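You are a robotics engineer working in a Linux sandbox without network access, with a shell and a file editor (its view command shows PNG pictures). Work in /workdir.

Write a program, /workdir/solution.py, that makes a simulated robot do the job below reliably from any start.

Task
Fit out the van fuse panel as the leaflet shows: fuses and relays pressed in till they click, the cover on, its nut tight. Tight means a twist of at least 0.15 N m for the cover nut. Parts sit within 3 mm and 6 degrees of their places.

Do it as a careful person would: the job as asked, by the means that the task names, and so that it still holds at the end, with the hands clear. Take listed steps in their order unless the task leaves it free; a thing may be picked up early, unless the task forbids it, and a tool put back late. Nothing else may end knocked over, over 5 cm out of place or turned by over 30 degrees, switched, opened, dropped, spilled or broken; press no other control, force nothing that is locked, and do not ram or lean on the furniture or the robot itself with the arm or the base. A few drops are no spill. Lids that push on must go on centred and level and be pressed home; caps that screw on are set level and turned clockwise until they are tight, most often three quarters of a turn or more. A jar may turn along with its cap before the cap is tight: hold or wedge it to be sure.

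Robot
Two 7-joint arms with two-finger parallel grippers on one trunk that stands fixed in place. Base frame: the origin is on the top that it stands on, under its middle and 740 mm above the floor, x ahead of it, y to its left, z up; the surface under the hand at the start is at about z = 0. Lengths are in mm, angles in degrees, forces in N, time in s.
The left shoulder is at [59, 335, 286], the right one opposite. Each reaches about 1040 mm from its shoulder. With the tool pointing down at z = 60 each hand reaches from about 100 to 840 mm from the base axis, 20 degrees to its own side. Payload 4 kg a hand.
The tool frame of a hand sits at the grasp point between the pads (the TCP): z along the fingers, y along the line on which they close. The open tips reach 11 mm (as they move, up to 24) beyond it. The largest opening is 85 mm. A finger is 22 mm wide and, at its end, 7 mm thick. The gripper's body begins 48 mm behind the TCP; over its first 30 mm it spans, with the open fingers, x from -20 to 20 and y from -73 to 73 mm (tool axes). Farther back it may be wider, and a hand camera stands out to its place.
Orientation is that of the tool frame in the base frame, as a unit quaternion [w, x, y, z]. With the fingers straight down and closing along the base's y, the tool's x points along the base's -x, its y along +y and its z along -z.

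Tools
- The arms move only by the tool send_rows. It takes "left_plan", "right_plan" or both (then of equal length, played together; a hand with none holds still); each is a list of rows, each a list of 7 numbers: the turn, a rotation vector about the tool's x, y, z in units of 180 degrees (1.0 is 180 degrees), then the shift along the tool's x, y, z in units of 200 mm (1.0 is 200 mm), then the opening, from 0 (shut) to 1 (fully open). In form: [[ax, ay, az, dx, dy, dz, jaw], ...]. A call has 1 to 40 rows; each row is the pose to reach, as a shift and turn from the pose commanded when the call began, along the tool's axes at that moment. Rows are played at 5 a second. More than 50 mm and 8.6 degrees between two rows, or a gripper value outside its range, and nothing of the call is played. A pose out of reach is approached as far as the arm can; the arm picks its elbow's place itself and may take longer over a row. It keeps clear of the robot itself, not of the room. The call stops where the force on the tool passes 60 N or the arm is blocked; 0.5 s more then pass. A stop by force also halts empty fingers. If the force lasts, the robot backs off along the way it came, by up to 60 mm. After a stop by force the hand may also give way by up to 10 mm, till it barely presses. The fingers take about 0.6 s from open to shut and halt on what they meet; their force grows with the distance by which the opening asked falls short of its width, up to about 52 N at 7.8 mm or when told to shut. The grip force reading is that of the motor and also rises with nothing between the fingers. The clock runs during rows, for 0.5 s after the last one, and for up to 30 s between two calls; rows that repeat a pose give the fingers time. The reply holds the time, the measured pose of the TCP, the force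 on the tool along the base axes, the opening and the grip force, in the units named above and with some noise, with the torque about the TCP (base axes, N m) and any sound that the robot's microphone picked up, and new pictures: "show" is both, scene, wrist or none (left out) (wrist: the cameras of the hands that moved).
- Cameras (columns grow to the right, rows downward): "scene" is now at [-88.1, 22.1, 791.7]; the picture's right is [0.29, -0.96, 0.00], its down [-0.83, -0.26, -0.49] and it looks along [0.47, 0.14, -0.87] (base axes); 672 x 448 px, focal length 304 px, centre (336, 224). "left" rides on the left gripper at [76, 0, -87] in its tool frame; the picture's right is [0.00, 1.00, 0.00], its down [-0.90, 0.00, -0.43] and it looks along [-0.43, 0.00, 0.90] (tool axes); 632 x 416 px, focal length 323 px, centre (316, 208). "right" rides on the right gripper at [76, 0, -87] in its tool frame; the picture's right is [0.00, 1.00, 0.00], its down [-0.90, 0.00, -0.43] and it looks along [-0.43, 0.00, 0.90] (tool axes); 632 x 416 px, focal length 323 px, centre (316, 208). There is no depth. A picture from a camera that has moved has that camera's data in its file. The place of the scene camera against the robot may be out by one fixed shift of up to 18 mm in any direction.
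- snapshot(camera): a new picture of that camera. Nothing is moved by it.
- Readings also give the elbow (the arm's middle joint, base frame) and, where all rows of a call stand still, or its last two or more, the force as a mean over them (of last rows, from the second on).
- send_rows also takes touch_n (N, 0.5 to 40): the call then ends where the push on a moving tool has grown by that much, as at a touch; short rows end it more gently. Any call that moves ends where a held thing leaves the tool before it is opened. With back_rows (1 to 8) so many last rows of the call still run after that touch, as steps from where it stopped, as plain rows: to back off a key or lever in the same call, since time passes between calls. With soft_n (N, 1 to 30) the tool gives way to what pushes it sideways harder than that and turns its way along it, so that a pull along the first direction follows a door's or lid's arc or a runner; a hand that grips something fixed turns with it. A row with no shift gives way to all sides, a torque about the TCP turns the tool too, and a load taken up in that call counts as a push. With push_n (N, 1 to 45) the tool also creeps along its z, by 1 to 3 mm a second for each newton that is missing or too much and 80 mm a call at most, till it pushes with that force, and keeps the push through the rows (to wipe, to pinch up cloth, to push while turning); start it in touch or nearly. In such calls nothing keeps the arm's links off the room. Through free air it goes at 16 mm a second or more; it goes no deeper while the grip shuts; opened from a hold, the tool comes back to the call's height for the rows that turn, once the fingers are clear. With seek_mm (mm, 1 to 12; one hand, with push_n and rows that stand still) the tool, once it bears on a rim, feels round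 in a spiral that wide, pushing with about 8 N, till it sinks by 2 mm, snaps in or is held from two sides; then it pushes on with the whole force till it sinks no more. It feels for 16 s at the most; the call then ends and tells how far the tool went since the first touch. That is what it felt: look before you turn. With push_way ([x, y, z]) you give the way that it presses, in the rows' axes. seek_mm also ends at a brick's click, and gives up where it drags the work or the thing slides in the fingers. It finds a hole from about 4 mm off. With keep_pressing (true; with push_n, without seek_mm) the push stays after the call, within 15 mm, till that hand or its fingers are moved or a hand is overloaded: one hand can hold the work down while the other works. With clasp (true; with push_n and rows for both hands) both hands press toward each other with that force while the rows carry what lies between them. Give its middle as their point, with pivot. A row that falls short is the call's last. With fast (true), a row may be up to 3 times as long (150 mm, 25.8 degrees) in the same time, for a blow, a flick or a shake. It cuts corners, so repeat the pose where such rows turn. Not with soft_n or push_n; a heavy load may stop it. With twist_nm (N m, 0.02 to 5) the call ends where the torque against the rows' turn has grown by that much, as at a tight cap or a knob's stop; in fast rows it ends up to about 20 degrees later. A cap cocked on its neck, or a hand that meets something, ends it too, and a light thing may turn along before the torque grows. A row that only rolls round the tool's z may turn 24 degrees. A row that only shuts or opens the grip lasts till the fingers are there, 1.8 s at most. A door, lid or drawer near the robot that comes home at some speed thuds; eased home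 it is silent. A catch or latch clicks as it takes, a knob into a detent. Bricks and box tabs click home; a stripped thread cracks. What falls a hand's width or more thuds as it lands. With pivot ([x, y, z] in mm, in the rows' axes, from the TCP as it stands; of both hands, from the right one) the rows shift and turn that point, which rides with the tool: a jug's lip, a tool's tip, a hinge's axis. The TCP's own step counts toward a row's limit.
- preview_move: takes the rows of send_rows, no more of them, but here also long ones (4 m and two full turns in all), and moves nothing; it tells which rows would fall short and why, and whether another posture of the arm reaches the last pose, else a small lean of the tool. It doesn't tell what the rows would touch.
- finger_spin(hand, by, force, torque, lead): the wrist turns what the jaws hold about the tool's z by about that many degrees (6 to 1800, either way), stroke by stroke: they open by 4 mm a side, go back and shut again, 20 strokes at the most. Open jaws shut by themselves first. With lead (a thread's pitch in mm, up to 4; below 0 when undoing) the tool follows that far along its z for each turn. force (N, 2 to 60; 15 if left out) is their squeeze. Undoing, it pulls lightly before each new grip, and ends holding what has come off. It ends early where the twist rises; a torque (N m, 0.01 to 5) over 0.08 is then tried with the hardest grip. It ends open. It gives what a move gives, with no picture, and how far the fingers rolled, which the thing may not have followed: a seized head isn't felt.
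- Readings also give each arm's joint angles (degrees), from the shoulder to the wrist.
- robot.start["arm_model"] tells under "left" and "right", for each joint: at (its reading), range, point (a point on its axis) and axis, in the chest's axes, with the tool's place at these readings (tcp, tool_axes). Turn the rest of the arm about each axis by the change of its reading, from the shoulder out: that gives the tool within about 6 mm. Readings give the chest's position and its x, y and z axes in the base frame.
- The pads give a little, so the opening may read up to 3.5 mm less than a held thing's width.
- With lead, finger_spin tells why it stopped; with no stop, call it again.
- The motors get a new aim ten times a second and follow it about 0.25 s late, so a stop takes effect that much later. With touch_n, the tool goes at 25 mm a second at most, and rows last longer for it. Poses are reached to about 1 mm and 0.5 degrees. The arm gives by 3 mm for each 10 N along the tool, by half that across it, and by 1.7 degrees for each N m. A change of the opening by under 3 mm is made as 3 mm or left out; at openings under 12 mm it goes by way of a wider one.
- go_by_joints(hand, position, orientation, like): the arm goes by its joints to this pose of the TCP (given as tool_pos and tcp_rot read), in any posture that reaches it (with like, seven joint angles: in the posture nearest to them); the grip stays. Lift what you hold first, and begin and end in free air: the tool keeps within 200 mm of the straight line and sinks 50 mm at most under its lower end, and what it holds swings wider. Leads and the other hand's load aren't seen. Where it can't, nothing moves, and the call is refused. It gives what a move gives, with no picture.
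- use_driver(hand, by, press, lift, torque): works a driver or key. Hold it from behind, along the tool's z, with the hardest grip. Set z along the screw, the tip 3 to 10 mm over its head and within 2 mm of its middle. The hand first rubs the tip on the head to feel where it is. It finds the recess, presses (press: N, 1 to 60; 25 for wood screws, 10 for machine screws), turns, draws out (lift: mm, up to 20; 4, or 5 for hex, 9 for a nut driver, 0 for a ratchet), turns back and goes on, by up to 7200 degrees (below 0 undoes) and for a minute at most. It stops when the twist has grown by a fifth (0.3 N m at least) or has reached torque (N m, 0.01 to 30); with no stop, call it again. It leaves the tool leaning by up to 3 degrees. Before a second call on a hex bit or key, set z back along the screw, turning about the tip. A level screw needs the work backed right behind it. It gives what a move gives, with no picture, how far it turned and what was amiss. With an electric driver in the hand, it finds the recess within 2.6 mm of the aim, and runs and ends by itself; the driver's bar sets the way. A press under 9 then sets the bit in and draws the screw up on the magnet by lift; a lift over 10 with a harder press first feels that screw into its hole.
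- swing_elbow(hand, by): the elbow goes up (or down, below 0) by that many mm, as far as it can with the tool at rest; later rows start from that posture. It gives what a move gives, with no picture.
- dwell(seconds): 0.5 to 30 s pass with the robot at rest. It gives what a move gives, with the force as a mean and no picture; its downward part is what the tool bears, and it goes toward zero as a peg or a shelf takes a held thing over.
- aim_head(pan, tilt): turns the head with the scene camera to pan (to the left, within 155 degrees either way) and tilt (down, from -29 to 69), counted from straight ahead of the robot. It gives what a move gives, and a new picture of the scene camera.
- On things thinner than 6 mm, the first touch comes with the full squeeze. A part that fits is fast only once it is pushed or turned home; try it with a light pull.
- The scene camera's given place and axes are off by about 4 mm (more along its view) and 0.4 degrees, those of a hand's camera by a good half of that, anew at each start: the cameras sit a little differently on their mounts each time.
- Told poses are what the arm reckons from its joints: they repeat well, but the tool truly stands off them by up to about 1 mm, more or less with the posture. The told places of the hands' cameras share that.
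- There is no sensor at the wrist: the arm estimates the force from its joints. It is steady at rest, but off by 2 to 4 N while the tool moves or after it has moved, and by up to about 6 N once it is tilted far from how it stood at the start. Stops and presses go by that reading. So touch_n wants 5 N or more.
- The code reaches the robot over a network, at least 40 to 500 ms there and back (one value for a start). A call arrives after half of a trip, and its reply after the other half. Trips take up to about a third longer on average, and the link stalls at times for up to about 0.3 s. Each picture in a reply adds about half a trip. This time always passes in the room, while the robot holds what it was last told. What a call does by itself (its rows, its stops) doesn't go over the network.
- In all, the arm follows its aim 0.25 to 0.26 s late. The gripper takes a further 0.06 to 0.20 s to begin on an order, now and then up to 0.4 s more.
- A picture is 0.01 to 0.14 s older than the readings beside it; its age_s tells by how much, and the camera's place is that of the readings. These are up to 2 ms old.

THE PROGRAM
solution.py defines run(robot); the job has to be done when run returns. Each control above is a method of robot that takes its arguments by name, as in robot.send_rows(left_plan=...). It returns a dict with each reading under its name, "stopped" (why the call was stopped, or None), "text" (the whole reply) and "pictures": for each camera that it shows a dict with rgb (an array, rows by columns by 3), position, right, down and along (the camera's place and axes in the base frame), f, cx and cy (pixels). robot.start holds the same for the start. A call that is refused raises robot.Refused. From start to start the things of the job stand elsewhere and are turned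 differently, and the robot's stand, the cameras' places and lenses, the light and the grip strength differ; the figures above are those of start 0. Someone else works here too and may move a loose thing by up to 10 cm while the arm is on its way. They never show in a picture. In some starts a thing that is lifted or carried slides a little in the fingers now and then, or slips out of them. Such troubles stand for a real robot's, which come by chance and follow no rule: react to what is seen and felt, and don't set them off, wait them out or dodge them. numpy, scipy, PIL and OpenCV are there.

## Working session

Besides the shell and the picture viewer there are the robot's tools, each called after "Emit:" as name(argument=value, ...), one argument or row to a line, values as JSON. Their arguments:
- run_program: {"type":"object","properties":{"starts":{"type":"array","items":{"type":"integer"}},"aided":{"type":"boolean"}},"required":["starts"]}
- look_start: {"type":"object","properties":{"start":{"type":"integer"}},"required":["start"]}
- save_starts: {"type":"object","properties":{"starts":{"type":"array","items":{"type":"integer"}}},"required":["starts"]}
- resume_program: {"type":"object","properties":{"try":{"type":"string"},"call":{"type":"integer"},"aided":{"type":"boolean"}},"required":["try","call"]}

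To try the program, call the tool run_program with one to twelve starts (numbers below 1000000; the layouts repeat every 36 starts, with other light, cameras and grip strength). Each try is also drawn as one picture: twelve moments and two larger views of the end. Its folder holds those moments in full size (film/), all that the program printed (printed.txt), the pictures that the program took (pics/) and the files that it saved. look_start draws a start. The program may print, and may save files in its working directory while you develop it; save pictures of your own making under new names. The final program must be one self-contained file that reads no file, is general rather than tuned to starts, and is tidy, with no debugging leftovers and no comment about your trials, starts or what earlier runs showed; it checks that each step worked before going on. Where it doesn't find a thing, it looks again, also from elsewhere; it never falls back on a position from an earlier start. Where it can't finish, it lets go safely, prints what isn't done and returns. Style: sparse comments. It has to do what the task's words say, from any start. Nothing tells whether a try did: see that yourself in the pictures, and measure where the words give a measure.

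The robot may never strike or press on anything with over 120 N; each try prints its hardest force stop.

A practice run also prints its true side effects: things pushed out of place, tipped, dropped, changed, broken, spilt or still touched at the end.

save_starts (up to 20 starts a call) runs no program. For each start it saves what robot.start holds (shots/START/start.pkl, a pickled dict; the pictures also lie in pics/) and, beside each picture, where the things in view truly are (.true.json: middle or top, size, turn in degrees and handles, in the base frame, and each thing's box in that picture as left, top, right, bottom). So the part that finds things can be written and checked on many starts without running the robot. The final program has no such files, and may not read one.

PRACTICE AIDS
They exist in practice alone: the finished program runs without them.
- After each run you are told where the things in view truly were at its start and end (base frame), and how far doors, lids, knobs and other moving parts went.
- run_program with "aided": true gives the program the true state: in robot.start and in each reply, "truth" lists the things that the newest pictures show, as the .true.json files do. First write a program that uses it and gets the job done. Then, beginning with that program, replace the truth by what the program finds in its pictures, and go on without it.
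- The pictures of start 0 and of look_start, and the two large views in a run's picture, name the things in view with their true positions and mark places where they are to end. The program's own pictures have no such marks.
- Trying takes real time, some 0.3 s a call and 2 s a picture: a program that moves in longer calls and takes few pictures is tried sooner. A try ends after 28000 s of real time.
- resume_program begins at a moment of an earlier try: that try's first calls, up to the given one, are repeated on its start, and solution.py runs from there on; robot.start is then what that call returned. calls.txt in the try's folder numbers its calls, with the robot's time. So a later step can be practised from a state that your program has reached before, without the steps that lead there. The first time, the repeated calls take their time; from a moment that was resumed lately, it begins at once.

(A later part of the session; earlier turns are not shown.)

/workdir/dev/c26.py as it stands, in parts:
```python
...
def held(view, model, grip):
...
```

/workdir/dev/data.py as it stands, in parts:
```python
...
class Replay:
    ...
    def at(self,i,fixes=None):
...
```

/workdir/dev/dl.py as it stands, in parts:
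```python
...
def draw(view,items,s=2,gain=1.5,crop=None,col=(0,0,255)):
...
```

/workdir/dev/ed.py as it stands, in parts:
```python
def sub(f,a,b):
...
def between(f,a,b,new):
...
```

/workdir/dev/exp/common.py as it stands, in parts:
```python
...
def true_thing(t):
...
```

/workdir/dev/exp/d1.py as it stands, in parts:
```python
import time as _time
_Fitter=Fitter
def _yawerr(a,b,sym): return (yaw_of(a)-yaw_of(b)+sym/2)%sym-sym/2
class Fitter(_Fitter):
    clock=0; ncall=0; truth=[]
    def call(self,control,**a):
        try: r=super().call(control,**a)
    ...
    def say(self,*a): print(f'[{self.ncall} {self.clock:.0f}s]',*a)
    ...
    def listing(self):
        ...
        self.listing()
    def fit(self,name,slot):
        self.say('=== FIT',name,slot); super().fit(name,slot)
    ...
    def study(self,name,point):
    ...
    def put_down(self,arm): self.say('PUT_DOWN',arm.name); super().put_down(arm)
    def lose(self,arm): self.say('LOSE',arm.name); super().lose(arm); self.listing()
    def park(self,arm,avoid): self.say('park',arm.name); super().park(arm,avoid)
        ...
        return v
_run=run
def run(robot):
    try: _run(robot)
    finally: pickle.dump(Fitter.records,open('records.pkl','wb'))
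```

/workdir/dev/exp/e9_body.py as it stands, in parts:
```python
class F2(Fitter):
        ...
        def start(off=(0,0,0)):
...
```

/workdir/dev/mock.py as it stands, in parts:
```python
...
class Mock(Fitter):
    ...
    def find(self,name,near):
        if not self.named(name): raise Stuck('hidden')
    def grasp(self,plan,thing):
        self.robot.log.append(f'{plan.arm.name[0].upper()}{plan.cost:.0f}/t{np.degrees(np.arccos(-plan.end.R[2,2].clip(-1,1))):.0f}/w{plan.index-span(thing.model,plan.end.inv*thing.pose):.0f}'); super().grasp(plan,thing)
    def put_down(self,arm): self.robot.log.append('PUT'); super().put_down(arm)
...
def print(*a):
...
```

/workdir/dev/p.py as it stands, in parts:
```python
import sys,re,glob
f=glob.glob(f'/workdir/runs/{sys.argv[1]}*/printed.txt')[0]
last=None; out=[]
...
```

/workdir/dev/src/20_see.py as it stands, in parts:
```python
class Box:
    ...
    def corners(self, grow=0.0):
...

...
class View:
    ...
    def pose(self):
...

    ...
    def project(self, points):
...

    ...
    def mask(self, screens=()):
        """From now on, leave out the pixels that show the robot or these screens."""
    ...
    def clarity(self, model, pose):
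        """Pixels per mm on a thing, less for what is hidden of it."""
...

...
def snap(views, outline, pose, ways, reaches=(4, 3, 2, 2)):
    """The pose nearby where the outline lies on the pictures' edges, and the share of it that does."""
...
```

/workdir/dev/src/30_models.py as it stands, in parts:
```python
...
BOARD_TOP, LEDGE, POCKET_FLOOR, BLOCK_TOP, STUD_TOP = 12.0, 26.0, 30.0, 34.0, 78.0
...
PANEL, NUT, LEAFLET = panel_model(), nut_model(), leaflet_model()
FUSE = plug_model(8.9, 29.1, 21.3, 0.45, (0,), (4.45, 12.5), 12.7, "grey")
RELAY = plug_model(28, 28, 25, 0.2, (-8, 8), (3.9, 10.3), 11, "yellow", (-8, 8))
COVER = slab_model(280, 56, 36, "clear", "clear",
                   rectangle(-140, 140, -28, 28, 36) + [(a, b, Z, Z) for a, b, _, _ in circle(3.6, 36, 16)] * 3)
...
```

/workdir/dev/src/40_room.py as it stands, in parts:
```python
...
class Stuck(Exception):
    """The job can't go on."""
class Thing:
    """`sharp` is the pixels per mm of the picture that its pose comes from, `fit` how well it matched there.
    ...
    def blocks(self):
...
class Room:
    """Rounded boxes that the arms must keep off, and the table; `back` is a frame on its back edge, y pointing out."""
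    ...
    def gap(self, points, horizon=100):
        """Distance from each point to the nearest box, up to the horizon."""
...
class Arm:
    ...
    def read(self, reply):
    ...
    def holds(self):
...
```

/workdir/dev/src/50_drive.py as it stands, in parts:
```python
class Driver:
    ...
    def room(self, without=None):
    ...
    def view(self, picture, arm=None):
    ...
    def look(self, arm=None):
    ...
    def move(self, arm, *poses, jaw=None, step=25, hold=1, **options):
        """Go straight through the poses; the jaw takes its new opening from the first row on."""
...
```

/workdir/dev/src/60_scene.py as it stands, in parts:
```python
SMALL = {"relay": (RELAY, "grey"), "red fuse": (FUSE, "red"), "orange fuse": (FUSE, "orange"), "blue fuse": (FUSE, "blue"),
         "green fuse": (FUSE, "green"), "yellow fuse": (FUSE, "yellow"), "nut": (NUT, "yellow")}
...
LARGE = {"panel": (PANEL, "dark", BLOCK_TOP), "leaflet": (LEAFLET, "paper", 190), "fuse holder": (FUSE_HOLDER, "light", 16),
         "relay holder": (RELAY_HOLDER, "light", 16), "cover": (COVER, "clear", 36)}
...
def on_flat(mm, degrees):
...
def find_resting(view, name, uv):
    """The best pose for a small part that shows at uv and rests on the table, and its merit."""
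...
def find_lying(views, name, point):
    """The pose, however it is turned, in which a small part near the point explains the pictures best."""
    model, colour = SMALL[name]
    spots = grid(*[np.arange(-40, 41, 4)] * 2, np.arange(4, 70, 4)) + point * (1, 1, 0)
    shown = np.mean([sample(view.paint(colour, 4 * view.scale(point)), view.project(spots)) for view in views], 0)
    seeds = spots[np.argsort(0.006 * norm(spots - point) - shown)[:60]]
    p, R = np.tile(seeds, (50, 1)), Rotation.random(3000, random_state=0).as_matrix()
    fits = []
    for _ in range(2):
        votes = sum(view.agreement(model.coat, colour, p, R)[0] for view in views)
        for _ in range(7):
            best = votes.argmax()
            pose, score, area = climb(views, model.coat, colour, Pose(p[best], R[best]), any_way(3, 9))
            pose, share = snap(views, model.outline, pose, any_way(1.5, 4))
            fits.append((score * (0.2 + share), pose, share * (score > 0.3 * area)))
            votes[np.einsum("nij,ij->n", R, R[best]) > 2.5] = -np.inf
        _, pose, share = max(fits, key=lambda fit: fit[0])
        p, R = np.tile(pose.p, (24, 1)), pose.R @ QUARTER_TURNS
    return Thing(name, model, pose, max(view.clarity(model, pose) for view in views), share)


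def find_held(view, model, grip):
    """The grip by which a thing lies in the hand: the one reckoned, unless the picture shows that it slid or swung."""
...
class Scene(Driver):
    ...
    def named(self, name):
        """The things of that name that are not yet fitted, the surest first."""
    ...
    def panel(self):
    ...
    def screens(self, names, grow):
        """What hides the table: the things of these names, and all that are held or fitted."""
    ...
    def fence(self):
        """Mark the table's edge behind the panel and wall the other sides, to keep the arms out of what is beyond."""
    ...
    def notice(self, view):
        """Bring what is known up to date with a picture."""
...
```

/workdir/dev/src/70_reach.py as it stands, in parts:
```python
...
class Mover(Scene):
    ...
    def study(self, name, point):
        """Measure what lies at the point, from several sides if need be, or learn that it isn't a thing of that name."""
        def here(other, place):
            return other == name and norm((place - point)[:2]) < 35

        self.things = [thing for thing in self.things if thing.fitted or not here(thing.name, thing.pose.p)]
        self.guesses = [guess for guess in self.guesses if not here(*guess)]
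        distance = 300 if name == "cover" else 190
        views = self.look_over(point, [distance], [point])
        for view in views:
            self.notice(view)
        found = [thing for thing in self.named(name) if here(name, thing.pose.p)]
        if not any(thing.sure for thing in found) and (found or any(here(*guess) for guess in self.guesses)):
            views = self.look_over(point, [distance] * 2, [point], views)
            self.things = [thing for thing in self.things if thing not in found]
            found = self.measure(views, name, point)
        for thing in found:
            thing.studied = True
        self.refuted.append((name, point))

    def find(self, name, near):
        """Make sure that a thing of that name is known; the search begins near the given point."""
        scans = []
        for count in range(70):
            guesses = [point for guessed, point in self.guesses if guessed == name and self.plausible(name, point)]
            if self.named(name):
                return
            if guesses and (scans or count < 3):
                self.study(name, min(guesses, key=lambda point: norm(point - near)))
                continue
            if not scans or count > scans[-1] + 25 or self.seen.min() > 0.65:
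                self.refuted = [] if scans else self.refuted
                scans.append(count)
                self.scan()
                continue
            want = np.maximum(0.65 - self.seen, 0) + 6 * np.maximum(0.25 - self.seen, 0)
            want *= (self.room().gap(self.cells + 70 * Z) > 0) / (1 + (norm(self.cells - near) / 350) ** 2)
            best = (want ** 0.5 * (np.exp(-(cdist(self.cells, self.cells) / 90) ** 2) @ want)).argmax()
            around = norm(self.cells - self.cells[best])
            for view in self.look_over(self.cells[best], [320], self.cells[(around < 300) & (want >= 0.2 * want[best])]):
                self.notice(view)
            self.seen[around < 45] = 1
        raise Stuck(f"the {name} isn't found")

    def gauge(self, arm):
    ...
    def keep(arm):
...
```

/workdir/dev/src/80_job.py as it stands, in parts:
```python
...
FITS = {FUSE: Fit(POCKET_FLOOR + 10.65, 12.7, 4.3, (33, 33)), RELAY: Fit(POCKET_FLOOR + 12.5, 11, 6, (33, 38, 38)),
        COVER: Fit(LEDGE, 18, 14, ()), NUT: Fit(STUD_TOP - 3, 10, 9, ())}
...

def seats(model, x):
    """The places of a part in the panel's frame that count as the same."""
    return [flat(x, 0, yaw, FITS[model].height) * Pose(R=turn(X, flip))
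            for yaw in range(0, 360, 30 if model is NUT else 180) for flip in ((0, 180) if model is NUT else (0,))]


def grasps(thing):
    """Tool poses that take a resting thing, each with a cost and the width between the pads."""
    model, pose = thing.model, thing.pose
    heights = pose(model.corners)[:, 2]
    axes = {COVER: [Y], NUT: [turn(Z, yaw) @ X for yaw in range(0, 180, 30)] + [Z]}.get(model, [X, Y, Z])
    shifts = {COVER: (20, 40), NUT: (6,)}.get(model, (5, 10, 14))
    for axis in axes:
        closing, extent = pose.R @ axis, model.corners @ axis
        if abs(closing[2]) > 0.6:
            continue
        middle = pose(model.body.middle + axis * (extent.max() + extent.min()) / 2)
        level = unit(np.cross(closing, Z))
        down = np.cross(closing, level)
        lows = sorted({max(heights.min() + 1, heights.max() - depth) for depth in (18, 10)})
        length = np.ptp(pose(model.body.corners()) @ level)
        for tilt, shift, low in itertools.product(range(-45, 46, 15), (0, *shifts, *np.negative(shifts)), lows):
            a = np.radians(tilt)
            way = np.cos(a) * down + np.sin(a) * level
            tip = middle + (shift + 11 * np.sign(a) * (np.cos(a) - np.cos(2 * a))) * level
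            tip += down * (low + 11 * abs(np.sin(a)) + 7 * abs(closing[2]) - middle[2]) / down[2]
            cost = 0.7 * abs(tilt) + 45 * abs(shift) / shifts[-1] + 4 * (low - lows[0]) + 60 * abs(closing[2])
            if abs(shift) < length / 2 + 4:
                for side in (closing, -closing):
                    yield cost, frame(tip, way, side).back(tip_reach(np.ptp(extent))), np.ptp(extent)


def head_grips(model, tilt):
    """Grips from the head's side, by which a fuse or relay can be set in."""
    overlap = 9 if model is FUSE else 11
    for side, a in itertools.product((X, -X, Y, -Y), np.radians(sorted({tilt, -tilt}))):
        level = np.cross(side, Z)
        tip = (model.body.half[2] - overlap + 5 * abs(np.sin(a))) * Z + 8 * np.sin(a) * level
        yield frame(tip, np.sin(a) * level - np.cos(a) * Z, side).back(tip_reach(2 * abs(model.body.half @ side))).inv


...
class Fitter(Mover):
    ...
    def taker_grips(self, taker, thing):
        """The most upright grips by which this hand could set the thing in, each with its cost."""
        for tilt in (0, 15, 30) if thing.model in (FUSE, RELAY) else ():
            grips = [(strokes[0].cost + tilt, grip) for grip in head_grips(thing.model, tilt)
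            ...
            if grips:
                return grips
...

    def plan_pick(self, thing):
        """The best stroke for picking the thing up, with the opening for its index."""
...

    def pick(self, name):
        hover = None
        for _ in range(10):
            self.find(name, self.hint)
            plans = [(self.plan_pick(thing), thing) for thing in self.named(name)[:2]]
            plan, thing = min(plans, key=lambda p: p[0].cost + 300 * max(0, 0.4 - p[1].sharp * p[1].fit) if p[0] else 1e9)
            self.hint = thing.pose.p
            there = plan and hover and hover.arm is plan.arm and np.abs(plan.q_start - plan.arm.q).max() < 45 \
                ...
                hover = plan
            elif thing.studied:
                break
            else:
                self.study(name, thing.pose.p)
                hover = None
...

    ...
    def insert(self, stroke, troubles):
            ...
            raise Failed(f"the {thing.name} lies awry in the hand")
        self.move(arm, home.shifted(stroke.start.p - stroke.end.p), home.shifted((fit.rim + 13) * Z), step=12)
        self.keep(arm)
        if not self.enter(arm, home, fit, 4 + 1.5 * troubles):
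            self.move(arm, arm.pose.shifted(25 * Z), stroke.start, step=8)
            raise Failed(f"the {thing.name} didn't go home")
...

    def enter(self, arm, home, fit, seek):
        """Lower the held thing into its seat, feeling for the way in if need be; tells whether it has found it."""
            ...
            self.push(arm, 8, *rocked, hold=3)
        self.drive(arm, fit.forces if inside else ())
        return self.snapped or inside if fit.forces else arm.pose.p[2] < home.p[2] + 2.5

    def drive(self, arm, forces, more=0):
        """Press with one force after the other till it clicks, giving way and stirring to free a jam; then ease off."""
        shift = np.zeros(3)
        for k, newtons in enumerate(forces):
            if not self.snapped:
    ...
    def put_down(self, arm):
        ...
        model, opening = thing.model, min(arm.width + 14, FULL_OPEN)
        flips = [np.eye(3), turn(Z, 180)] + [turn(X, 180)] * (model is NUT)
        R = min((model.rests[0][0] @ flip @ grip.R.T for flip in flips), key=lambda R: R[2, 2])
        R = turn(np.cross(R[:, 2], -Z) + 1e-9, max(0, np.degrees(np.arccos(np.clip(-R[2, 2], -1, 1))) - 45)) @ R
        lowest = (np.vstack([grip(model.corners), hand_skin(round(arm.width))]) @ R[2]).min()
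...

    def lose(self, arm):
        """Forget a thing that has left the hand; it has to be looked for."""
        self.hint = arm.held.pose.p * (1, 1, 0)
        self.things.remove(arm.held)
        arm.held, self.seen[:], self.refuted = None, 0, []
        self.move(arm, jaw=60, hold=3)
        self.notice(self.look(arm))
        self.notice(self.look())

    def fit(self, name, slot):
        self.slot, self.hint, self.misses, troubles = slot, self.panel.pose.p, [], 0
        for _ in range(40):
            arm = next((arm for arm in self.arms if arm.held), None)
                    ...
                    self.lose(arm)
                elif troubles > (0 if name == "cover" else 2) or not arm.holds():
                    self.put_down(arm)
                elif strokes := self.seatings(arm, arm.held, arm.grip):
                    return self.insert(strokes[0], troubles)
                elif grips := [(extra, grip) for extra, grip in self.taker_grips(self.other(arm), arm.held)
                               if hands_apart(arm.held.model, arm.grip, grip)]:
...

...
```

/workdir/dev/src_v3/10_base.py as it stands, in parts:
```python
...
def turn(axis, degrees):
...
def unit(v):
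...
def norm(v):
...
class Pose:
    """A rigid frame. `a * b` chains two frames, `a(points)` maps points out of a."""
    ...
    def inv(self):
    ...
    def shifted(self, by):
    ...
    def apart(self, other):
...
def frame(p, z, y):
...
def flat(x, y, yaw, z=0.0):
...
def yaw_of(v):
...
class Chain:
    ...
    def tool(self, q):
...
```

```bash
cd /workdir/dev; python3 p.py 032_start5 'park|panel_in|width|look_at|fix' | awk '/FIT relay/{f=1} f' | head -70
```

```text
[220 552s] === FIT relay -112
[228 574s] grasp relay left cost 31 tilt 0 open 50 sharp 1.60 fit 0.96 up [1. 0. 0.] [  75.65 -119.46   14.  ] d [-0.93  1.01  0.  ] yaw 0.4
[232 585s] hand_over left
[244 616s] insert right
[248 626s]    . send_rows right {} p [412.8  54.8  92.5] F [ 0.3  0.3 -1.4] w 0.0 | stopped in row 7 (right hand): the held thing left the tool; the commanded pose is now the measured one
the relay has slipped; trying again
[249 629s] LOSE right
[252 631s]        panel [300.1   55.2    0.35] up [-0. -0.  1.] sharp 0.33 fit 0.88 no truth
[252 631s]        leaflet [ 404.64 -347.      0.  ] up [0. 0. 1.] sharp 0.28 fit 0.77 d [-7.36 -3.    0.  ] yaw 2.4
[252 631s]        fuse holder [649.45  90.41   0.  ] up [0. 0. 1.] sharp 0.60 fit 0.63 no truth
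[252 631s]        relay holder [40.5  88.99  0.  ] up [0. 0. 1.] sharp 0.83 fit 0.69 d [ 0.5  -1.01  0.  ] yaw 0.4
[252 631s]        cover [ 298.52 -139.53    0.  ] up [0. 0. 1.] sharp 0.32 fit 0.91 d [0.52 0.47 0.  ] yaw -0.2
[252 631s]        nut [612.89 -75.4    7.  ] up [0. 0. 1.] sharp 1.54 fit 0.84 d [-0.11 -0.4   0.  ] yaw 63.5
[252 631s]        relay [ -0.24 229.6   14.  ] up [1. 0. 0.] sharp 0.69 fit 0.60 d [-2.81  0.07  0.  ] yaw -0.7
[258 644s] grasp relay right cost 50 tilt 15 open 50 sharp 1.58 fit 1.00 up [1. 0. 0.] [  3.01 230.    14.  ] d [0.44 0.47 0.  ] yaw 0.8
[262 655s] hand_over right
[271 679s] insert left
[274 686s]    . send_rows left {} p [411.1  53.  104.4] F [-4.2  3.9 27.5] w 28.1 | heard: snap
[275 687s]    . send_rows left {'touch_n': 7} p [410.8  53.8 104.1] F [-1.8  0.   0.2] w 28.1 | stopped in row 3 (left hand): touch
[276 690s]    . send_rows left {'push_n': 21} p [411.6  53.9 104.4] F [-3.6  2.5 21.2] w 28.1 |
[277 707s]    . send_rows left {'push_n': 21, 'seek_mm': 4.0} p [411.4  53.2 104.3] F [-2.3 -1.2  6.1] w 28.1 | the left tool went since the first touch: [-0.2, -0.6, -0.1]
[278 709s]    . send_rows left {'push_n': 3} p [411.   54.7 104. ] F [-2.1 -0.6  3. ] w 28.1 |
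the relay didn't go home; trying again
[279 711s] insert left
[283 719s]    . send_rows left {'touch_n': 7} p [411.1  55.  104. ] F [-0.3  0.3 -0.4] w 28.1 | stopped in row 3 (left hand): touch
[284 721s]    . send_rows left {'push_n': 21} p [411.2  54.6 104. ] F [-3.3  3.8 20.9] w 28.1 |
[285 738s]    . send_rows left {'push_n': 21, 'seek_mm': 5.5} p [410.1  60.3 104.3] F [-5.1 -1.   7.3] w 28.1 | the left tool went since the first touch: [-1.0, 5.8, 0.1]
[286 741s]    . send_rows left {'push_n': 3} p [410.8  61.6 104.2] F [-2.9 -1.7  4.1] w 28.1 |
the relay didn't go home; trying again
[287 743s] insert left
[291 758s]    . send_rows left {'touch_n': 7} p [412.9  55.5 100.7] F [-2.  -0.8  1. ] w 28.1 | stopped in row 3 (left hand): touch
[292 760s]    . send_rows left {'push_n': 21} p [412.9  55.4 100.7] F [-3.8  3.4 22.3] w 28.1 |
[293 777s]    . send_rows left {'push_n': 21, 'seek_mm': 7.0} p [411.3  61.5 100.9] F [-3.9 -1.4  7.2] w 28.1 | the left tool went since the first touch: [-1.7, 6.4, 0.0]
[294 780s]    . send_rows left {'push_n': 3} p [413.   63.4 100.7] F [-1.4  0.6  4.3] w 28.1 |
the relay didn't go home; trying again
[295 782s] PUT_DOWN left
[304 802s] grasp relay left cost 33 tilt 0 open 42 sharp 1.45 fit 0.94 up [1. 0. 0.] [387.99 199.82  14.  ] d [-0.62 -0.92  0.  ] yaw 0.6
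[308 814s] hand_over left
[316 836s] insert right
[322 853s]    . send_rows right {'touch_n': 7} p [412.6  55.9 105. ] F [-1.3 -0.1  1.3] w 28.1 | stopped in row 3 (right hand): touch
[323 855s]    . send_rows right {'push_n': 21} p [413.1  56.2 105. ] F [-4.3 -3.3 21.4] w 28.1 |
[324 872s]    . send_rows right {'push_n': 21, 'seek_mm': 4.0} p [411.9  56.5 105.2] F [ 0.4 -2.8  8.1] w 28.1 | the right tool went since the first touch: [-1.0, 0.1, 0.0]
[325 874s]    . send_rows right {'push_n': 3} p [411.4  56.9 105.1] F [ 0.9 -1.7  3.9] w 28.1 |
the relay didn't go home; trying again
[326 877s] insert right
[330 892s]    . send_rows right {'touch_n': 7} p [412.2  55.2 105. ] F [-0.8 -0.2  0.3] w 28.1 | stopped in row 4 (right hand): touch
[331 894s]    . send_rows right {'push_n': 21} p [412.6  55.4 105. ] F [-4.9 -5.3 20.5] w 28.1 |
[332 911s]    . send_rows right {'push_n': 21, 'seek_mm': 5.5} p [411.3  62.1 104.8] F [-3.8 -0.8 10.1] w 28.1 | the right tool went since the first touch: [-1.5, 6.4, 0.0]
[333 914s]    . send_rows right {'push_n': 3} p [411.5  61.2 104.9] F [-1.   0.6  3. ] w 28.1 |
the relay didn't go home; trying again
[334 916s] insert right
[338 924s]    . send_rows right {'touch_n': 7} p [412.1  55.4 104.8] F [0.1 0.  0.8] w 28.1 | stopped in row 3 (right hand): touch
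[339 927s]    . send_rows right {'push_n': 21} p [412.3  55.6 104.8] F [-3.  -4.8 22.4] w 28.1 |
[340 944s]    . send_rows right {'push_n': 21, 'seek_mm': 7.0} p [410.7  61.5 104.9] F [-4.1 -0.4  9.6] w 28.1 | the right tool went since the first touch: [-2.0, 5.8, 0.0]
[341 946s]    . send_rows right {'push_n': 3} p [411.7  61.  104.7] F [-1.8 -0.2  4.1] w 28.1 |
the relay didn't go home; trying again
[342 948s] PUT_DOWN right
[343 953s] REFUSED go_by_joints was refused: it found no way there; nothing moved {'position': array([435.4, -42.7,  98.6]), 'like': array([  85.7,   46.2,   31.3,  109.1, -140.9,  -38.1,  -35.5])} [array([ 5.5
[355 984s] grasp relay left cost 45 tilt 0 open 42 sharp 1.46 fit 0.95 up [1. 0. 0.] [491.12 -77.42  14.  ] d [-10.55   6.5    0.  ] yaw 179.9
[359 995s] hand_over left
[371 1029s] insert right
[374 1038s] gauge right w 28.1 | true shift [ 1.41 -0.68  2.24] down [ 0. -0.  1.]
[376 1043s]    . send_rows right {'touch_n': 7} p [412.8  55.7 106.3] F [-1.4  0.2  1.6] w 28.1 | stopped in row 3 (right hand): touch
[377 1046s]    . send_rows right {'push_n': 21} p [413.   55.7 106.3] F [-4.1 -2.8 20.3] w 28.1 |
[378 1063s]    . send_rows right {'push_n': 21, 'seek_mm': 4.0} p [412.8  55.8 106.3] F [-0.3 -2.7  7.9] w 28.1 | the right tool went since the first touch: [-0.2, 0.2, 0.0]
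[379 1065s]    . send_rows right {'push_n': 3} p [412.3  56.5 106.1] F [ 0.9 -1.7  4.4] w 28.1 |
the relay didn't go home; trying again
[380 1067s] insert right
[382 1070s] gauge right w 28.1 | true shift [ 1.6  -0.29  2.24] down [ 0. -0.  1.]
[384 1075s]    . send_rows right {'touch_n': 7} p [412.9  54.7 106.1] F [-1.3  0.   0.3] w 28.1 | stopped in row 4 (right hand): touch
```

```bash
cd /workdir/dev; cp -r src src_v4; cat > e.py <<'EOF'
from ed import *
sub(70,'''        if not any(thing.sure for thing in found) and (found or any(here(*guess) for guess in self.guesses)):
''','''        raised = self.room().gap(point * (1, 1, 0) + 6 * Z) < 15
        if not any(thing.sure for thing in found) and (found or raised or any(here(*guess) for guess in self.guesses)):
''')
sub(70,'''    def find(self, name, near):
        """Make sure that a thing of that name is known; the search begins near the given point."""
''','''    def find(self, name, near, number=1):
        """Make sure that a thing of that name is known, or better that number of them; the search begins near the point."""
''')
sub(70,'''            if self.named(name):
                return
            if guesses''','''            if len(self.named(name)) >= number:
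                return
            if guesses''')
sub(70,'''        raise Stuck(f"the {name} isn't found")
''','''        if not self.named(name):
            raise Stuck(f"the {name} isn't found")
''')
between(80,'def seats(model, x):','def grasps','''def seats(model, x):
    """The places of a part in the panel's frame that count as the same."""
    return [flat(x, 0, yaw, FITS[model].height) for yaw in range(0, 360, 30 if model is NUT else 180)]


''')
sub(80,'''by which a fuse or relay can be set in."""
    overlap = 9 if model is FUSE else 11
''','''by which a small part can be set in."""
    overlap = {FUSE: 9, RELAY: 11, NUT: 10}[model]
''')
sub(80,'''if thing.model in (FUSE, RELAY) else ():''','''if thing.model is not COVER else ():''')
sub(80,'''            plans = [(self.plan_pick(thing), thing) for thing in self.named(name)[:2]]
            plan, thing = min(plans, key=lambda p: p[0].cost + 300 * max(0, 0.4 - p[1].sharp * p[1].fit) if p[0] else 1e9)
''','''            plans = [(self.plan_pick(thing), thing) for thing in self.named(name)[:3]]
            plan, thing = min(plans, key=lambda p: p[0].cost + self.reluctance(p[1]) if p[0] else 1e9)
''')
sub(80,'''    def pick(self, name):
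''','''    def reluctance(self, thing):
        """Of like parts, one that lies on the panel comes first, one that is only dimly seen last."""
        return 300 * max(0, 0.4 - thing.sharp * thing.fit) - 500 * (Room(self.panel.blocks()).gap(thing.pose.p) < 25)

    def pick(self, name):
''')
sub(80,'''        self.move(arm, home.shifted(stroke.start.p - stroke.end.p), home.shifted((fit.rim + 13) * Z), step=12)
        self.keep(arm)
        if not self.enter(arm, home, fit, 4 + 1.5 * troubles):
''','''        self.move(arm, home.shifted(stroke.start.p - stroke.end.p), step=12, hold=0)
        self.move(arm, home.shifted((fit.rim + 9) * Z), step=5, touch_n=12)
        self.keep(arm)
        if arm.pose.p[2] > home.p[2] + fit.rim + 12 or not self.enter(arm, home, fit, 4 + 1.5 * troubles):
''')
sub(80,'''        self.drive(arm, fit.forces if inside else ())
''','''        self.drive(arm, fit.forces if inside else ())
        if inside and arm.held.model is NUT:
            self.move(arm, arm.aim.shifted(-5 * Z), step=1, touch_n=6)
            if arm.pose.p[2] < home.p[2] - 3.2:  # with its collar up, the nut slips past the thread
                arm.grip = frame(arm.grip.p, -arm.grip.R[:, 2], Y)
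                return False
''')
sub(80,'''        flips = [np.eye(3), turn(Z, 180)] + [turn(X, 180)] * (model is NUT)
        R = min((model.rests[0][0] @ flip @ grip.R.T for flip in flips), key=lambda R: R[2, 2])
''','''        R = min((model.rests[0][0] @ turn(Z, yaw) @ grip.R.T for yaw in (0, 180)), key=lambda R: R[2, 2])
''')
between(80,'    def lose(self, arm):','    def fit(self','''    def lose(self, arm):
        """Look for a thing that has left the hand."""
        thing, self.hint = arm.held, arm.held.pose.p * (1, 1, 0)
        self.things.remove(thing)
        arm.held, self.seen[:], self.refuted, self.guesses = None, 0, [], [(thing.name, self.hint)]
        number = len(self.named(thing.name)) + 1
        self.move(arm, jaw=60, hold=3)
        self.notice(self.look(arm))
        self.notice(self.look())
        self.find(thing.name, self.hint, number)

''')
sub(80,'''                elif troubles > (0 if name == "cover" else 2) or not arm.holds():
                    self.put_down(arm)
''','''                elif troubles > (0 if name == "cover" else 2) or not arm.holds():
                    self.put_down(arm)
                    if slot:
                        self.study(name, self.panel.pose((slot, 0, BLOCK_TOP)))
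''')
EOF
python3 e.py
python3 - <<'EOF'
s=open('/workdir/dev/exp/d1.py').read()
s=s.replace("_Fitter=Fitter\n","_Fitter=Fitter\nimport builtins\n_LOG=[]\ndef print(*a): _LOG.append(' '.join(map(str,a)))\n")
s=s.replace("""    finally: pickle.dump(Fitter.records,open('records.pkl','wb'))""","""    finally:
        pickle.dump(Fitter.records,open('records.pkl','wb')); open('log.txt','w').write('\\n'.join(_LOG)+'\\n')
        builtins.print(sum('trying again' in l for l in _LOG),'retries;',_LOG[-1][:200])""")
s=s.replace("def lose(self,arm): self.say('LOSE',arm.name); super().lose(arm); self.listing()","def lose(self,arm): self.say('LOSE',arm.name,arm.held.pose.p,'panel frame',self.panel.pose.inv(arm.held.pose.p)); super().lose(arm)")
open('/workdir/dev/exp/d1.py','w').write(s)
open('/workdir/dev/exp/d1_nomain.py','w').write(s[:s.index('_run=run')])
s=open('/workdir/dev/p.py').read()
s=s.replace("f=glob.glob(f'/workdir/runs/{sys.argv[1]}*/printed.txt')[0]","d=sys.argv[1]+('' if 'start' in sys.argv[1] else '*'); f=(glob.glob(f'/workdir/runs/{d}/log.txt')+glob.glob(f'/workdir/runs/{d}/printed.txt'))[0]")
open('/workdir/dev/p.py','w').write(s)
EOF
cat dl.py; ls exp; ls ../runs | tail -3; cat > t1.py <<'EOF'
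from data import *
R=Replay('032_start31'); i=len(R.rec)-1; v=R.at(i); D=R.D; D.fence(); D.slot=0
print([(t.name,t.pose.p.round(),t.pose.R[2].round(2)) for t in D.things if not t.fitted])
print([ (t['name'],t['centre'],t['tilt']) for t in v.truth if 'nut' in t['name']])
nut=D.named('nut')[0]; print(D.plan_pick(nut))
for p in ([118,-288,7],[130,-280,7],[140,-270,7],[150,-260,7],[170,-240,7]):
    nut.pose=Pose(p); s=D.plan_pick(nut); print(p,s and (s.cost,s.arm.name,s.end.R[:,2]))
EOF
export OMP_NUM_THREADS=1 OPENBLAS_NUM_THREADS=1; python3 t1.py
```

```text
import glob,json,pickle,sys,os
sys.path.insert(0,'/workdir/dev')
from mont import montage
from rect import loadcam,rect
for _f in sorted(glob.glob('/workdir/dev/src/*.py')): exec(compile(open(_f).read(),_f,'exec'))
np.set_printoptions(precision=2,suppress=True,linewidth=200)
def draw(view,items,s=2,gain=1.5,crop=None,col=(0,0,255)):
    im=cv2.resize(np.clip(view.rgb[:,:,::-1]*gain,0,255).astype('u1'),None,fx=s,fy=s,interpolation=cv2.INTER_CUBIC)
    al=[]
    for shape,pose in items:
        seen,_=shape.visible(pose.inv(view.pose.p)); P=pose(shape.points[seen]);
        uv=(view.project(P)+.5)*s-.5; al.append(uv)
        for u,v in uv:
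            if 0<=u<im.shape[1]-1 and 0<=v<im.shape[0]-1: im[int(round(v)),int(round(u))]=col; im[int(round(v))+0,int(round(u))+(s>2)]=col
    if crop:
        c=np.vstack(al).mean(0).astype(int) if len(np.vstack(al)) else (0,0)
        im=cv2.getRectSubPix(im,(crop,crop),(float(c[0]),float(c[1])))
    return im
common.py
d1.py
d1_nomain.py
d2.py
e1.py
e10.py
e10_body.py
e2.py
e3.py
e4.py
e5.py
e6.py
e7.py
e8.py
e9.py
e9_body.py
spin.py
032_start31
032_start35
032_start5
[('panel', array([ 245., -250.,   -2.]), array([ 0., -0.,  1.])), ('leaflet', array([ 643., -182.,    0.]), array([0., 0., 1.])), ('fuse holder', array([210., 101.,   0.]), array([0., 0., 1.])), ('relay holder', array([ 205., -514.,    0.]), array([0., 0., 1.])), ('nut', array([ 117., -288.,    7.]), array([0., 0., 1.]))]
[('cover nut', [118.0, -288.0, 7.0], 0)]
Stroke(cost=np.float64(118.84723134321719), arm=<dl.Arm object at 0x7f019fa886e0>, start=<dl.Pose object at 0x7f019d7a68d0>, end=<dl.Pose object at 0x7f019d76b830>, q_start=array([  30.64,   68.49,  -76.01,   96.76, -112.8 ,  -44.61,    4.43]), q_end=array([  37.7 ,   74.01,  -68.7 ,   93.3 , -106.02,  -38.63,    0.28]), index=np.float64(38.4))
[118, -288, 7] (np.float64(95.5819714680678), 'left', array([-0.25, -0.43, -0.87]))
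[130, -280, 7] (np.float64(51.96256108943291), 'left', array([ 0.  , -0.5 , -0.87]))
[140, -270, 7] (np.float64(30.019082267044496), 'left', array([ 0.  , -0.5 , -0.87]))
[150, -260, 7] (np.float64(61.240593987661086), 'left', array([-0.26,  0.  , -0.97]))
[170, -240, 7] None
```

```bash
cd /workdir/dev; python3 p.py 032_start31 'park|width|fix' | awk '/FIT nut/{f=1} f' | head -40; python3 p.py 032_start31 | grep -E 'survey|fix|panel_in' | head -8
```

```text
[320 850s] === FIT nut 0
[325 862s] STUDY nut [ 120.48 -262.92    7.  ]
[325 862s] look_at [ 120.48 -262.92    7.  ]
[327 867s] look_at [ 120.48 -262.92    7.  ]
[330 876s] look_at [ 120.48 -262.92    7.  ]
[333 887s]        nut [ 120.69 -261.12    8.65] up [-0.27 -0.03 -0.96] sharp 1.69 fit 0.69 studied True d [-0.31 -0.12  1.65] yaw 38.5
[336 896s] grasp nut left cost 78 tilt 16 open 39 sharp 1.69 fit 0.69 up [-0.3 -0.  -1. ] [ 120.69 -261.12    8.65] d [-0.31 -0.12  1.65] yaw 38.5
the nut wasn't where the fingers went; trying again
[344 912s] STUDY nut [ 109.72 -292.12    7.  ]
[344 912s] look_at [ 109.72 -292.12    7.  ]
[349 923s] look_at [ 109.72 -292.12    7.  ]
[352 928s] look_at [ 109.72 -292.12    7.  ]
[356 939s]        nut [ 116.96 -286.65   10.99] up [ 0.28 -0.01  0.96] sharp 1.72 fit 0.63 studied True d [-1.04  1.35  3.99] yaw 21.7
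there is no way to take the nut; trying again
there is no way to take the nut; trying again
there is no way to take the nut; trying again
there is no way to take the nut; trying again
there is no way to take the nut; trying again
there is no way to take the nut; trying again
there is no way to take the nut; trying again
there is no way to take the nut; trying again
there is no way to take the nut; trying again
there is no way to take the nut; trying again
there is no way to take the nut; trying again
there is no way to take the nut; trying again
there is no way to take the nut; trying again
there is no way to take the nut; trying again
there is no way to take the nut; trying again
there is no way to take the nut; trying again
there is no way to take the nut; trying again
there is no way to take the nut; trying again
there is no way to take the nut; trying again
there is no way to take the nut; trying again
there is no way to take the nut; trying again
there is no way to take the nut; trying again
there is no way to take the nut; trying again
there is no way to take the nut; trying again
there is no way to take the nut; trying again
there is no way to take the nut; trying again
there is no way to take the nut; trying again
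[30 68s] survey cpu 14.480268066 panel [ 244.75 -250.06   -2.2 ] -90.40884838294907
[30 68s]    fix [-4.28  1.06  4.82] [0.02 0.08 0.67]
[30 68s]    fix [-0.05 -0.32 -3.35] [-0.35  0.09  0.48]
[30 68s]    fix [-2.98 -1.09  0.75] [ 0.06 -0.07  0.26]
[58 152s] panel_in [0.11 0.87 0.  ] 0.01
[88 241s] panel_in [ 1.36 -0.52 -0.  ] 0.01
[119 332s] panel_in [ 1.21 -0.46 -0.  ] 0.03
[153 425s] panel_in [ 1.21  0.22 -0.  ] 0.02
```

```bash
cd /workdir/dev; grep -h 'survey cpu' ../runs/03[12]*/printed.txt | cut -c1-110; cat > e.py <<'EOF'
from ed import *
sub(60,'''    return Thing(name, model, pose, max(view.clarity(model, pose) for view in views), share)


def find_held''','''    up = max((turns[0][2] * sign for turns in model.rests for sign in (1, -1)), key=lambda up: up @ pose.R[2])
    if model is NUT and abs(pose.R[2, 2]) < 0.5:
        up = unit(pose.R[2] * (1, 1, 0))
    R = Rotation.align_vectors([Z], [pose.R @ up])[0].as_matrix() @ pose.R
    resting = Pose((*pose.p[:2], -(model.corners @ up).min()), R)
    if resting.apart(pose)[0] < 6:
        resting, also = snap(views, model.outline, resting, on_flat(1.5, 4))
        if also > share - 0.06 > 0:
            pose, share = resting, also
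    return Thing(name, model, pose, max(view.clarity(model, pose) for view in views), share)


def find_held''')
EOF
python3 e.py; cat > t1.py <<'EOF'
from data import *
import time
for run in sorted(glob.glob('/workdir/runs/03[12]_*')):
    run=os.path.basename(run); R=Replay(run); idx=[i for i,r in enumerate(R.rec) if 'study' in r['stack']]
    groups=[]
    for i in idx:
        if groups and groups[-1][-1]==i-1 and len(groups[-1])<3: groups[-1].append(i)
        else: groups.append([i])
    for g in groups:
        if len(g)<3: continue
        V=[R.at(i) for i in g]; D=R.D
        for v in V: v.mask(D.screens((),1))
        A=np.array([v.pose.R@unit((0,-0.18,1)) for v in V]); point=V[0].pose.p+190*A[0]
        T=[true_thing(t) for t in V[-1].truth if t['name']!='brown fuse']; T=[t for t in T if t.name in SMALL]
        if not T: continue
        t=min(T,key=lambda t:norm(t.pose.p-point))
        if norm(t.pose.p-point)>40: continue
        t0=time.time(); f=find_lying(V,t.name,point)
        print(run,g,t.name,'d',f.pose.p-t.pose.p,'up',f.pose.R[2],'true',t.pose.R[2],f'fit {f.fit:.2f} {time.time()-t0:.1f}s')
EOF
export OMP_NUM_THREADS=1 OPENBLAS_NUM_THREADS=1; python3 t1.py
```

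```text
[22 64s] survey cpu 22.098538135000002 panel [314.74 251.43  -0.5 ] -134.9857947296049
[24 71s] survey cpu 21.557989031 panel [314.32 252.2   -0.4 ] -134.80245607020296
[24 64s] survey cpu 17.403726871 panel [ 194.82 -250.18   -0.83] -90.57051066743632
[24 71s] survey cpu 19.111028415 panel [299.63  54.55   0.51] 179.97402101141196
[18 55s] survey cpu 16.998728924 panel [ 194.15 -150.61   -1.59] -90.08730406949532
[85 96s] survey cpu 14.203707858 panel [ 194.82 -249.99   -0.22] -90.09739105213724
[20 67s] survey cpu 18.978951225 panel [314.6  251.09   0.01] -135.00269698747937
[30 68s] survey cpu 14.480268066 panel [ 244.75 -250.06   -2.2 ] -90.40884838294907
[44 72s] survey cpu 13.803101929 panel [ 195.53 -200.87   -0.1 ] -89.9241852885945
[32 74s] survey cpu 15.355885663 panel [300.1   55.2    0.35] -179.6619754619654
032_start1 [30, 31, 32] relay d [10.28  0.68  0.52] up [ 0.97 -0.   -0.25] true [ 1.  0. -0.] fit 0.78 1.7s
032_start22 [74, 75, 76] blue fuse d [ 0.62 -0.53  0.  ] up [ 1. -0.  0.] true [ 1.  0. -0.] fit 0.88 1.0s
032_start25 [29, 30, 31] relay d [-7.14 -7.93  2.81] up [ 0.97 -0.   -0.25] true [ 1.  0. -0.] fit 0.90 1.8s
032_start31 [44, 45, 46] nut d [-0.14  0.02  0.81] up [-0.1   0.02  0.99] true [0. 0. 1.] fit 0.84 0.7s
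032_start31 [49, 50, 51] nut d [-0.5   1.19  2.36] up [0.05 0.11 0.99] true [0. 0. 1.] fit 0.73 0.6s
032_start35 [20, 21, 22] orange fuse d [0.8  3.46 0.  ] up [-1.  0. -0.] true [ 1.  0. -0.] fit 0.63 1.0s
```

```bash
cd /workdir/dev; cat > t2.py <<'EOF'
from data import *
ims=[]
for run,g in (('032_start31',[44,45,46]),('032_start31',[49,50,51]),('032_start35',[20,21,22])):
    R=Replay(run); V=[R.at(i) for i in g]; D=R.D
    for v in V: v.mask(D.screens((),1))
    point=V[0].pose.p+190*V[0].pose.R@unit((0,-0.18,1))
    T=[true_thing(t) for t in V[-1].truth if t['name']!='brown fuse']; t=min([t for t in T if t.name in SMALL],key=lambda t:norm(t.pose.p-point))
    f=find_lying(V,t.name,point); p,s=snap(V,t.model.outline,t.pose,on_flat(1.5,4)); print(f.pose.p-t.pose.p,f.fit,p.p-t.pose.p,s)
    row=[]
    for v in V: row.append(draw(v,[(t.model.outline,t.pose)],s=3,crop=220))
    for v in V: row.append(draw(v,[(t.model.outline,f.pose)],s=3,crop=220,col=(255,0,0)))
    ims.append(np.hstack(row))
cv2.imwrite('/workdir/view/a.png',np.vstack(ims))
EOF
export OMP_NUM_THREADS=1 OPENBLAS_NUM_THREADS=1; python3 t2.py
```

```text
[-0.14  0.02  0.81] 0.8390243902439024 [-0.03 -0.19  0.  ] 0.7864077669902912
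[-0.5   1.19  2.36] 0.7344632768361582 [-0.86  0.5   0.  ] 0.6256684491978609
[0.8  3.46 0.  ] 0.6341952203913441 [0.38 0.34 0.  ] 0.33975894805558476
```

View /workdir/view/a.png

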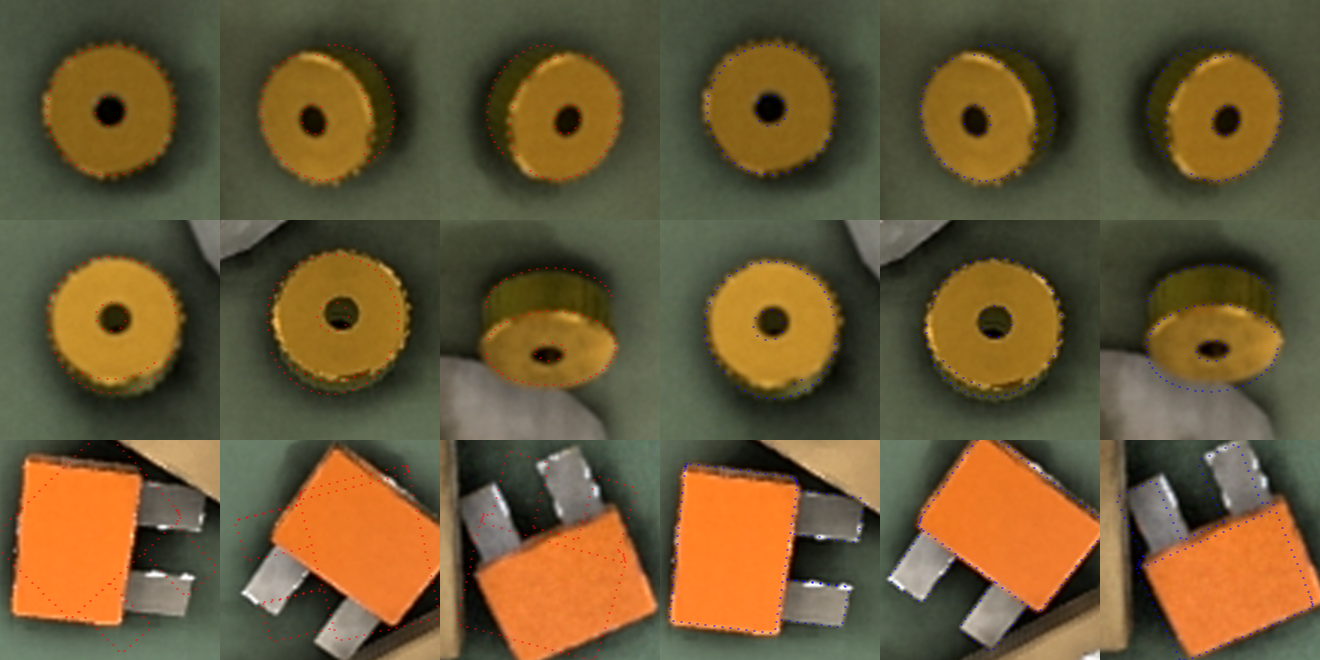

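```bash
cd /workdir/dev; python3 p.py 032_start35 'park|width|panel_in' | awk '/survey|fix/{print} /FIT orange/{f=1} /FIT red/{f=0} f' | cut -c1-200; cat > t2.py <<'EOF'
from data import *
R=Replay('032_start35')
for i in range(17,26):
    v=R.at(i); r=R.rec[i]; print(i,r['n'],r['arm'],r['pic'].get('age_s'),[(t['centre'],t['yaw'],t['tilt']) for t in r['truth'] if 'orange' in t['name']], v.pose.p, v.pose.R[:,2])
EOF
python3 t2.py
```

```text
[44 72s] survey cpu 13.803101929 panel [ 195.53 -200.87   -0.1 ] -89.9241852885945
[44 72s]    fix [ -2.84   3.64 -10.25] [ 0.07 -0.09  0.27]
[44 72s]    fix [-0.95  0.52  3.75] [ 0.07  0.08 -0.15]
[44 72s]    fix [ 1.14 -2.09 -3.73] [-0.64 -0.04  0.06]
[141 328s] === FIT orange fuse 24
[143 331s] STUDY orange fuse [242.65   9.78   4.45]
[143 331s] look_at [242.65   9.78   4.45]
[145 334s] look_at [242.65   9.78   4.45]
[147 342s] look_at [242.65   9.78   4.45]
[154 360s]        orange fuse [242.75   9.81   5.4 ] up [-1.    0.03  0.08] sharp 1.74 fit 0.68 studied True d [0.65 3.56 0.95] yaw 39.7
[156 368s] grasp orange fuse right cost 319 tilt 4 open 48 sharp 1.74 fit 0.68 up [-1.   0.   0.1] [242.75   9.81   5.4 ] d [0.65 3.56 0.95] yaw 39.7
[160 378s] PUT_DOWN right
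[168 392s] grasp orange fuse right cost 31 tilt 0 open 48 sharp 1.57 fit 0.81 up [1. 0. 0.] [300.42 161.32   4.45] d [0.07 0.43 0.  ] yaw 0.7
[172 402s] hand_over right
[180 426s] insert left
[188 449s]    . send_rows left {'touch_n': 7} p [ 195.3 -224.6   72. ] F [-1.5 -0.9 -2.6] w 28.9 | stopped in row 13 (left hand): touch
[189 451s]    . send_rows left {'push_n': 33} p [ 195.6 -225.2   65.3] F [-1.8 12.3 32.3] w 28.9 | heard: snap
[190 453s]    . send_rows left {'push_n': 3} p [ 195.6 -225.2   65.3] F [-1.5  1.5  3.9] w 28.9 |
[193 458s]    done
17 122 right 0.05 [([236.0, 8.0, 5.0], 164.0, 90)] [299.44  56.7  260.68] [-0.34  0.28 -0.9 ]
18 134 left 0.052 [([236.0, 8.0, 5.0], 164.0, 90)] [ 195.7  -251.09  229.64] [ 0.    0.43 -0.9 ]
19 143 left 0.037 [([236.0, 8.0, 5.0], 164.0, 90)] [263.08 -50.26 188.88] [-0.17  0.39 -0.9 ]
20 145 left 0.024 [([236.0, 8.0, 5.0], 164.0, 90)] [267.32 -30.86 184.88] [-0.21  0.37 -0.9 ]
21 147 left 0.031 [([236.0, 8.0, 5.0], 164.0, 90)] [265.89  51.77 184.67] [-0.21 -0.37 -0.9 ]
22 154 right 0.047 [([236.0, 8.0, 5.0], 164.0, 90)] [189.24  11.37 190.05] [ 0.44 -0.   -0.9 ]
23 156 right 0.03 [([236.0, 8.0, 5.0], 164.0, 90)] [189.57  84.01 193.07] [ 0.24 -0.38 -0.89]
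24 162 right 0.032 [([294.0, 164.0, 86.0], 24.0, 94)] [294.53 255.78 191.99] [-0.   -0.47 -0.88]
25 168 right 0.05 [([294.0, 161.0, 5.0], 179.0, 90)] [294.41 238.87 195.25] [ 0.   -0.44 -0.9 ]
```

```bash
cd /workdir/dev; cat > t2.py <<'EOF'
from data import *
R=Replay('032_start35')
p0=None
for i in range(19,24):
    v=R.at(i); r=R.rec[i]; D=R.D
    v.mask(D.screens(LARGE,1)); uv=v.project(np.array([242,10,5.]))
    t,_=find_resting(v,'orange fuse',uv); arm=v.arm
    raw=Pose(r['pic']['position'],np.column_stack([r['pic'][k] for k in('right','down','along')]))
    print(i,arm.name,t.pose.p,yaw_of(t.pose.R[:,2]).round(1),round(t.fit,2),'q',arm.q,'told-raw',v.told.p-raw.p,np.degrees((raw.inv*v.told).rotvec), 'fk',arm.chain.tool(arm.q).p-arm.pose.p, np.degrees((v.tool.inv*arm.pose).rotvec))
EOF
python3 t2.py; sed -n '148,156p' ../runs/032_start35/calls.txt | cut -c1-220
```

```text
19 left [242.57   9.66   4.45] 23.5 0.9 q [ 30.1  31.3 -42.5 118.9  32.2  41.2 -27. ] told-raw [ 1.24 -0.63  0.55] [-0. -0. -0.] fk [ 0.12 -0.48  0.17] [0.02 0.07 0.09]
20 left [242.59   9.55   4.45] 23.3 0.84 q [ 27.4  31.3 -44.9 121.7  34.7  40.3 -35.6] told-raw [ 0.83 -0.93  0.75] [ 0. -0. -0.] fk [-0.35  0.25 -0.08] [-0.04 -0.01  0.02]
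21 left [243.07   9.68   4.45] 22.8 0.82 q [  37.8   32.4  -35.9  114.5   28.    41.8 -150.9] told-raw [ 0.95 -1.    0.53] [-0.  0. -0.] fk [ 0.14 -0.37  0.33] [0.01 0.11 0.02]
22 right [241.47  11.95   4.45] 24.8 0.74 q [ 13.8  60.9 -81.8 110.9  64.6  73.1  61.1] told-raw [-0.37 -0.78 -0.52] [-0.  0. -0.] fk [-0.25  0.47  0.07] [0.   0.01 0.06]
23 right [243.08  11.45   4.45] 24.6 0.8 q [ 19.4  58.4 -82.8 116.9  67.8  71.9 -17.3] told-raw [-0.09 -0.48 -0.36] [-0.  0. -0.] fk [-0.03  0.39 -0.26] [ 0.01  0.03 -0.02]
148 344.7 s go_by_joints
149 346.9 s go_by_joints
150 349.0 s go_by_joints
151 351.3 s go_by_joints
152 354.0 s go_by_joints
153 360.2 s go_by_joints
154 360.4 s snapshot
155 367.6 s go_by_joints
156 367.8 s snapshot
```

```bash
cd /workdir/dev; cat > e.py <<'EOF'
from ed import *
between(60,'''    up = max((turns[0][2] * sign''','''def find_held''','''    pose = lay_down(views, model, pose)
    return Thing(name, model, pose, max(view.clarity(model, pose) for view in views), share)


def lay_down(views, model, pose):
    """The pose at rest on the table, if the given one comes near to that."""
    ups = [sign * turns[0][2] for turns in model.rests for sign in (1, -1)] + [unit(pose.R[2] * (1, 1, 0))] * (model is NUT)
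    up = max(ups, key=lambda up: up @ pose.R[2])
    height = 12.2 if model is NUT and abs(up[2]) < 0.5 else -(model.corners @ up).min()
    resting = Pose((*pose.p[:2], height), Rotation.align_vectors([Z], [pose.R @ up])[0].as_matrix() @ pose.R)
    if np.less(resting.apart(pose), (4.5, 20 if model is NUT else 8)).all():
        return snap(views, model.outline, resting, on_flat(1.5, 4))[0]
    return pose


''')
sub(80,'''            elif thing.studied:
                break
''','''            elif thing.studied:
                thing.studied = False
                break
''')
EOF
python3 e.py; export OMP_NUM_THREADS=1 OPENBLAS_NUM_THREADS=1; python3 t1.py; python3 - <<'EOF'
import sys; sys.path.insert(0,'/workdir/dev')
from data import *
print([ (turns[0][2], -(NUT.corners@turns[0][2]).min()) for turns in NUT.rests])
EOF
```

```text
032_start1 [30, 31, 32] relay d [10.28  0.68  0.52] up [ 0.97 -0.   -0.25] true [ 1.  0. -0.] fit 0.78 1.8s
032_start22 [74, 75, 76] blue fuse d [ 0.62 -0.53  0.  ] up [ 1. -0.  0.] true [ 1.  0. -0.] fit 0.88 1.0s
032_start25 [29, 30, 31] relay d [-7.14 -7.93  2.81] up [ 0.97 -0.   -0.25] true [ 1.  0. -0.] fit 0.90 1.8s
032_start31 [44, 45, 46] nut d [-0.03 -0.23  0.  ] up [0. 0. 1.] true [0. 0. 1.] fit 0.84 0.7s
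032_start31 [49, 50, 51] nut d [-0.85  0.48  0.  ] up [0. 0. 1.] true [0. 0. 1.] fit 0.73 0.7s
032_start35 [20, 21, 22] orange fuse d [0.8  3.46 0.  ] up [-1.  0. -0.] true [ 1.  0. -0.] fit 0.68 1.0s
[(array([0., 0., 1.]), np.float64(7.0)), (array([1., 0., 0.]), np.float64(12.2)), (array([ 0.,  0., -1.]), np.float64(7.0))]
```

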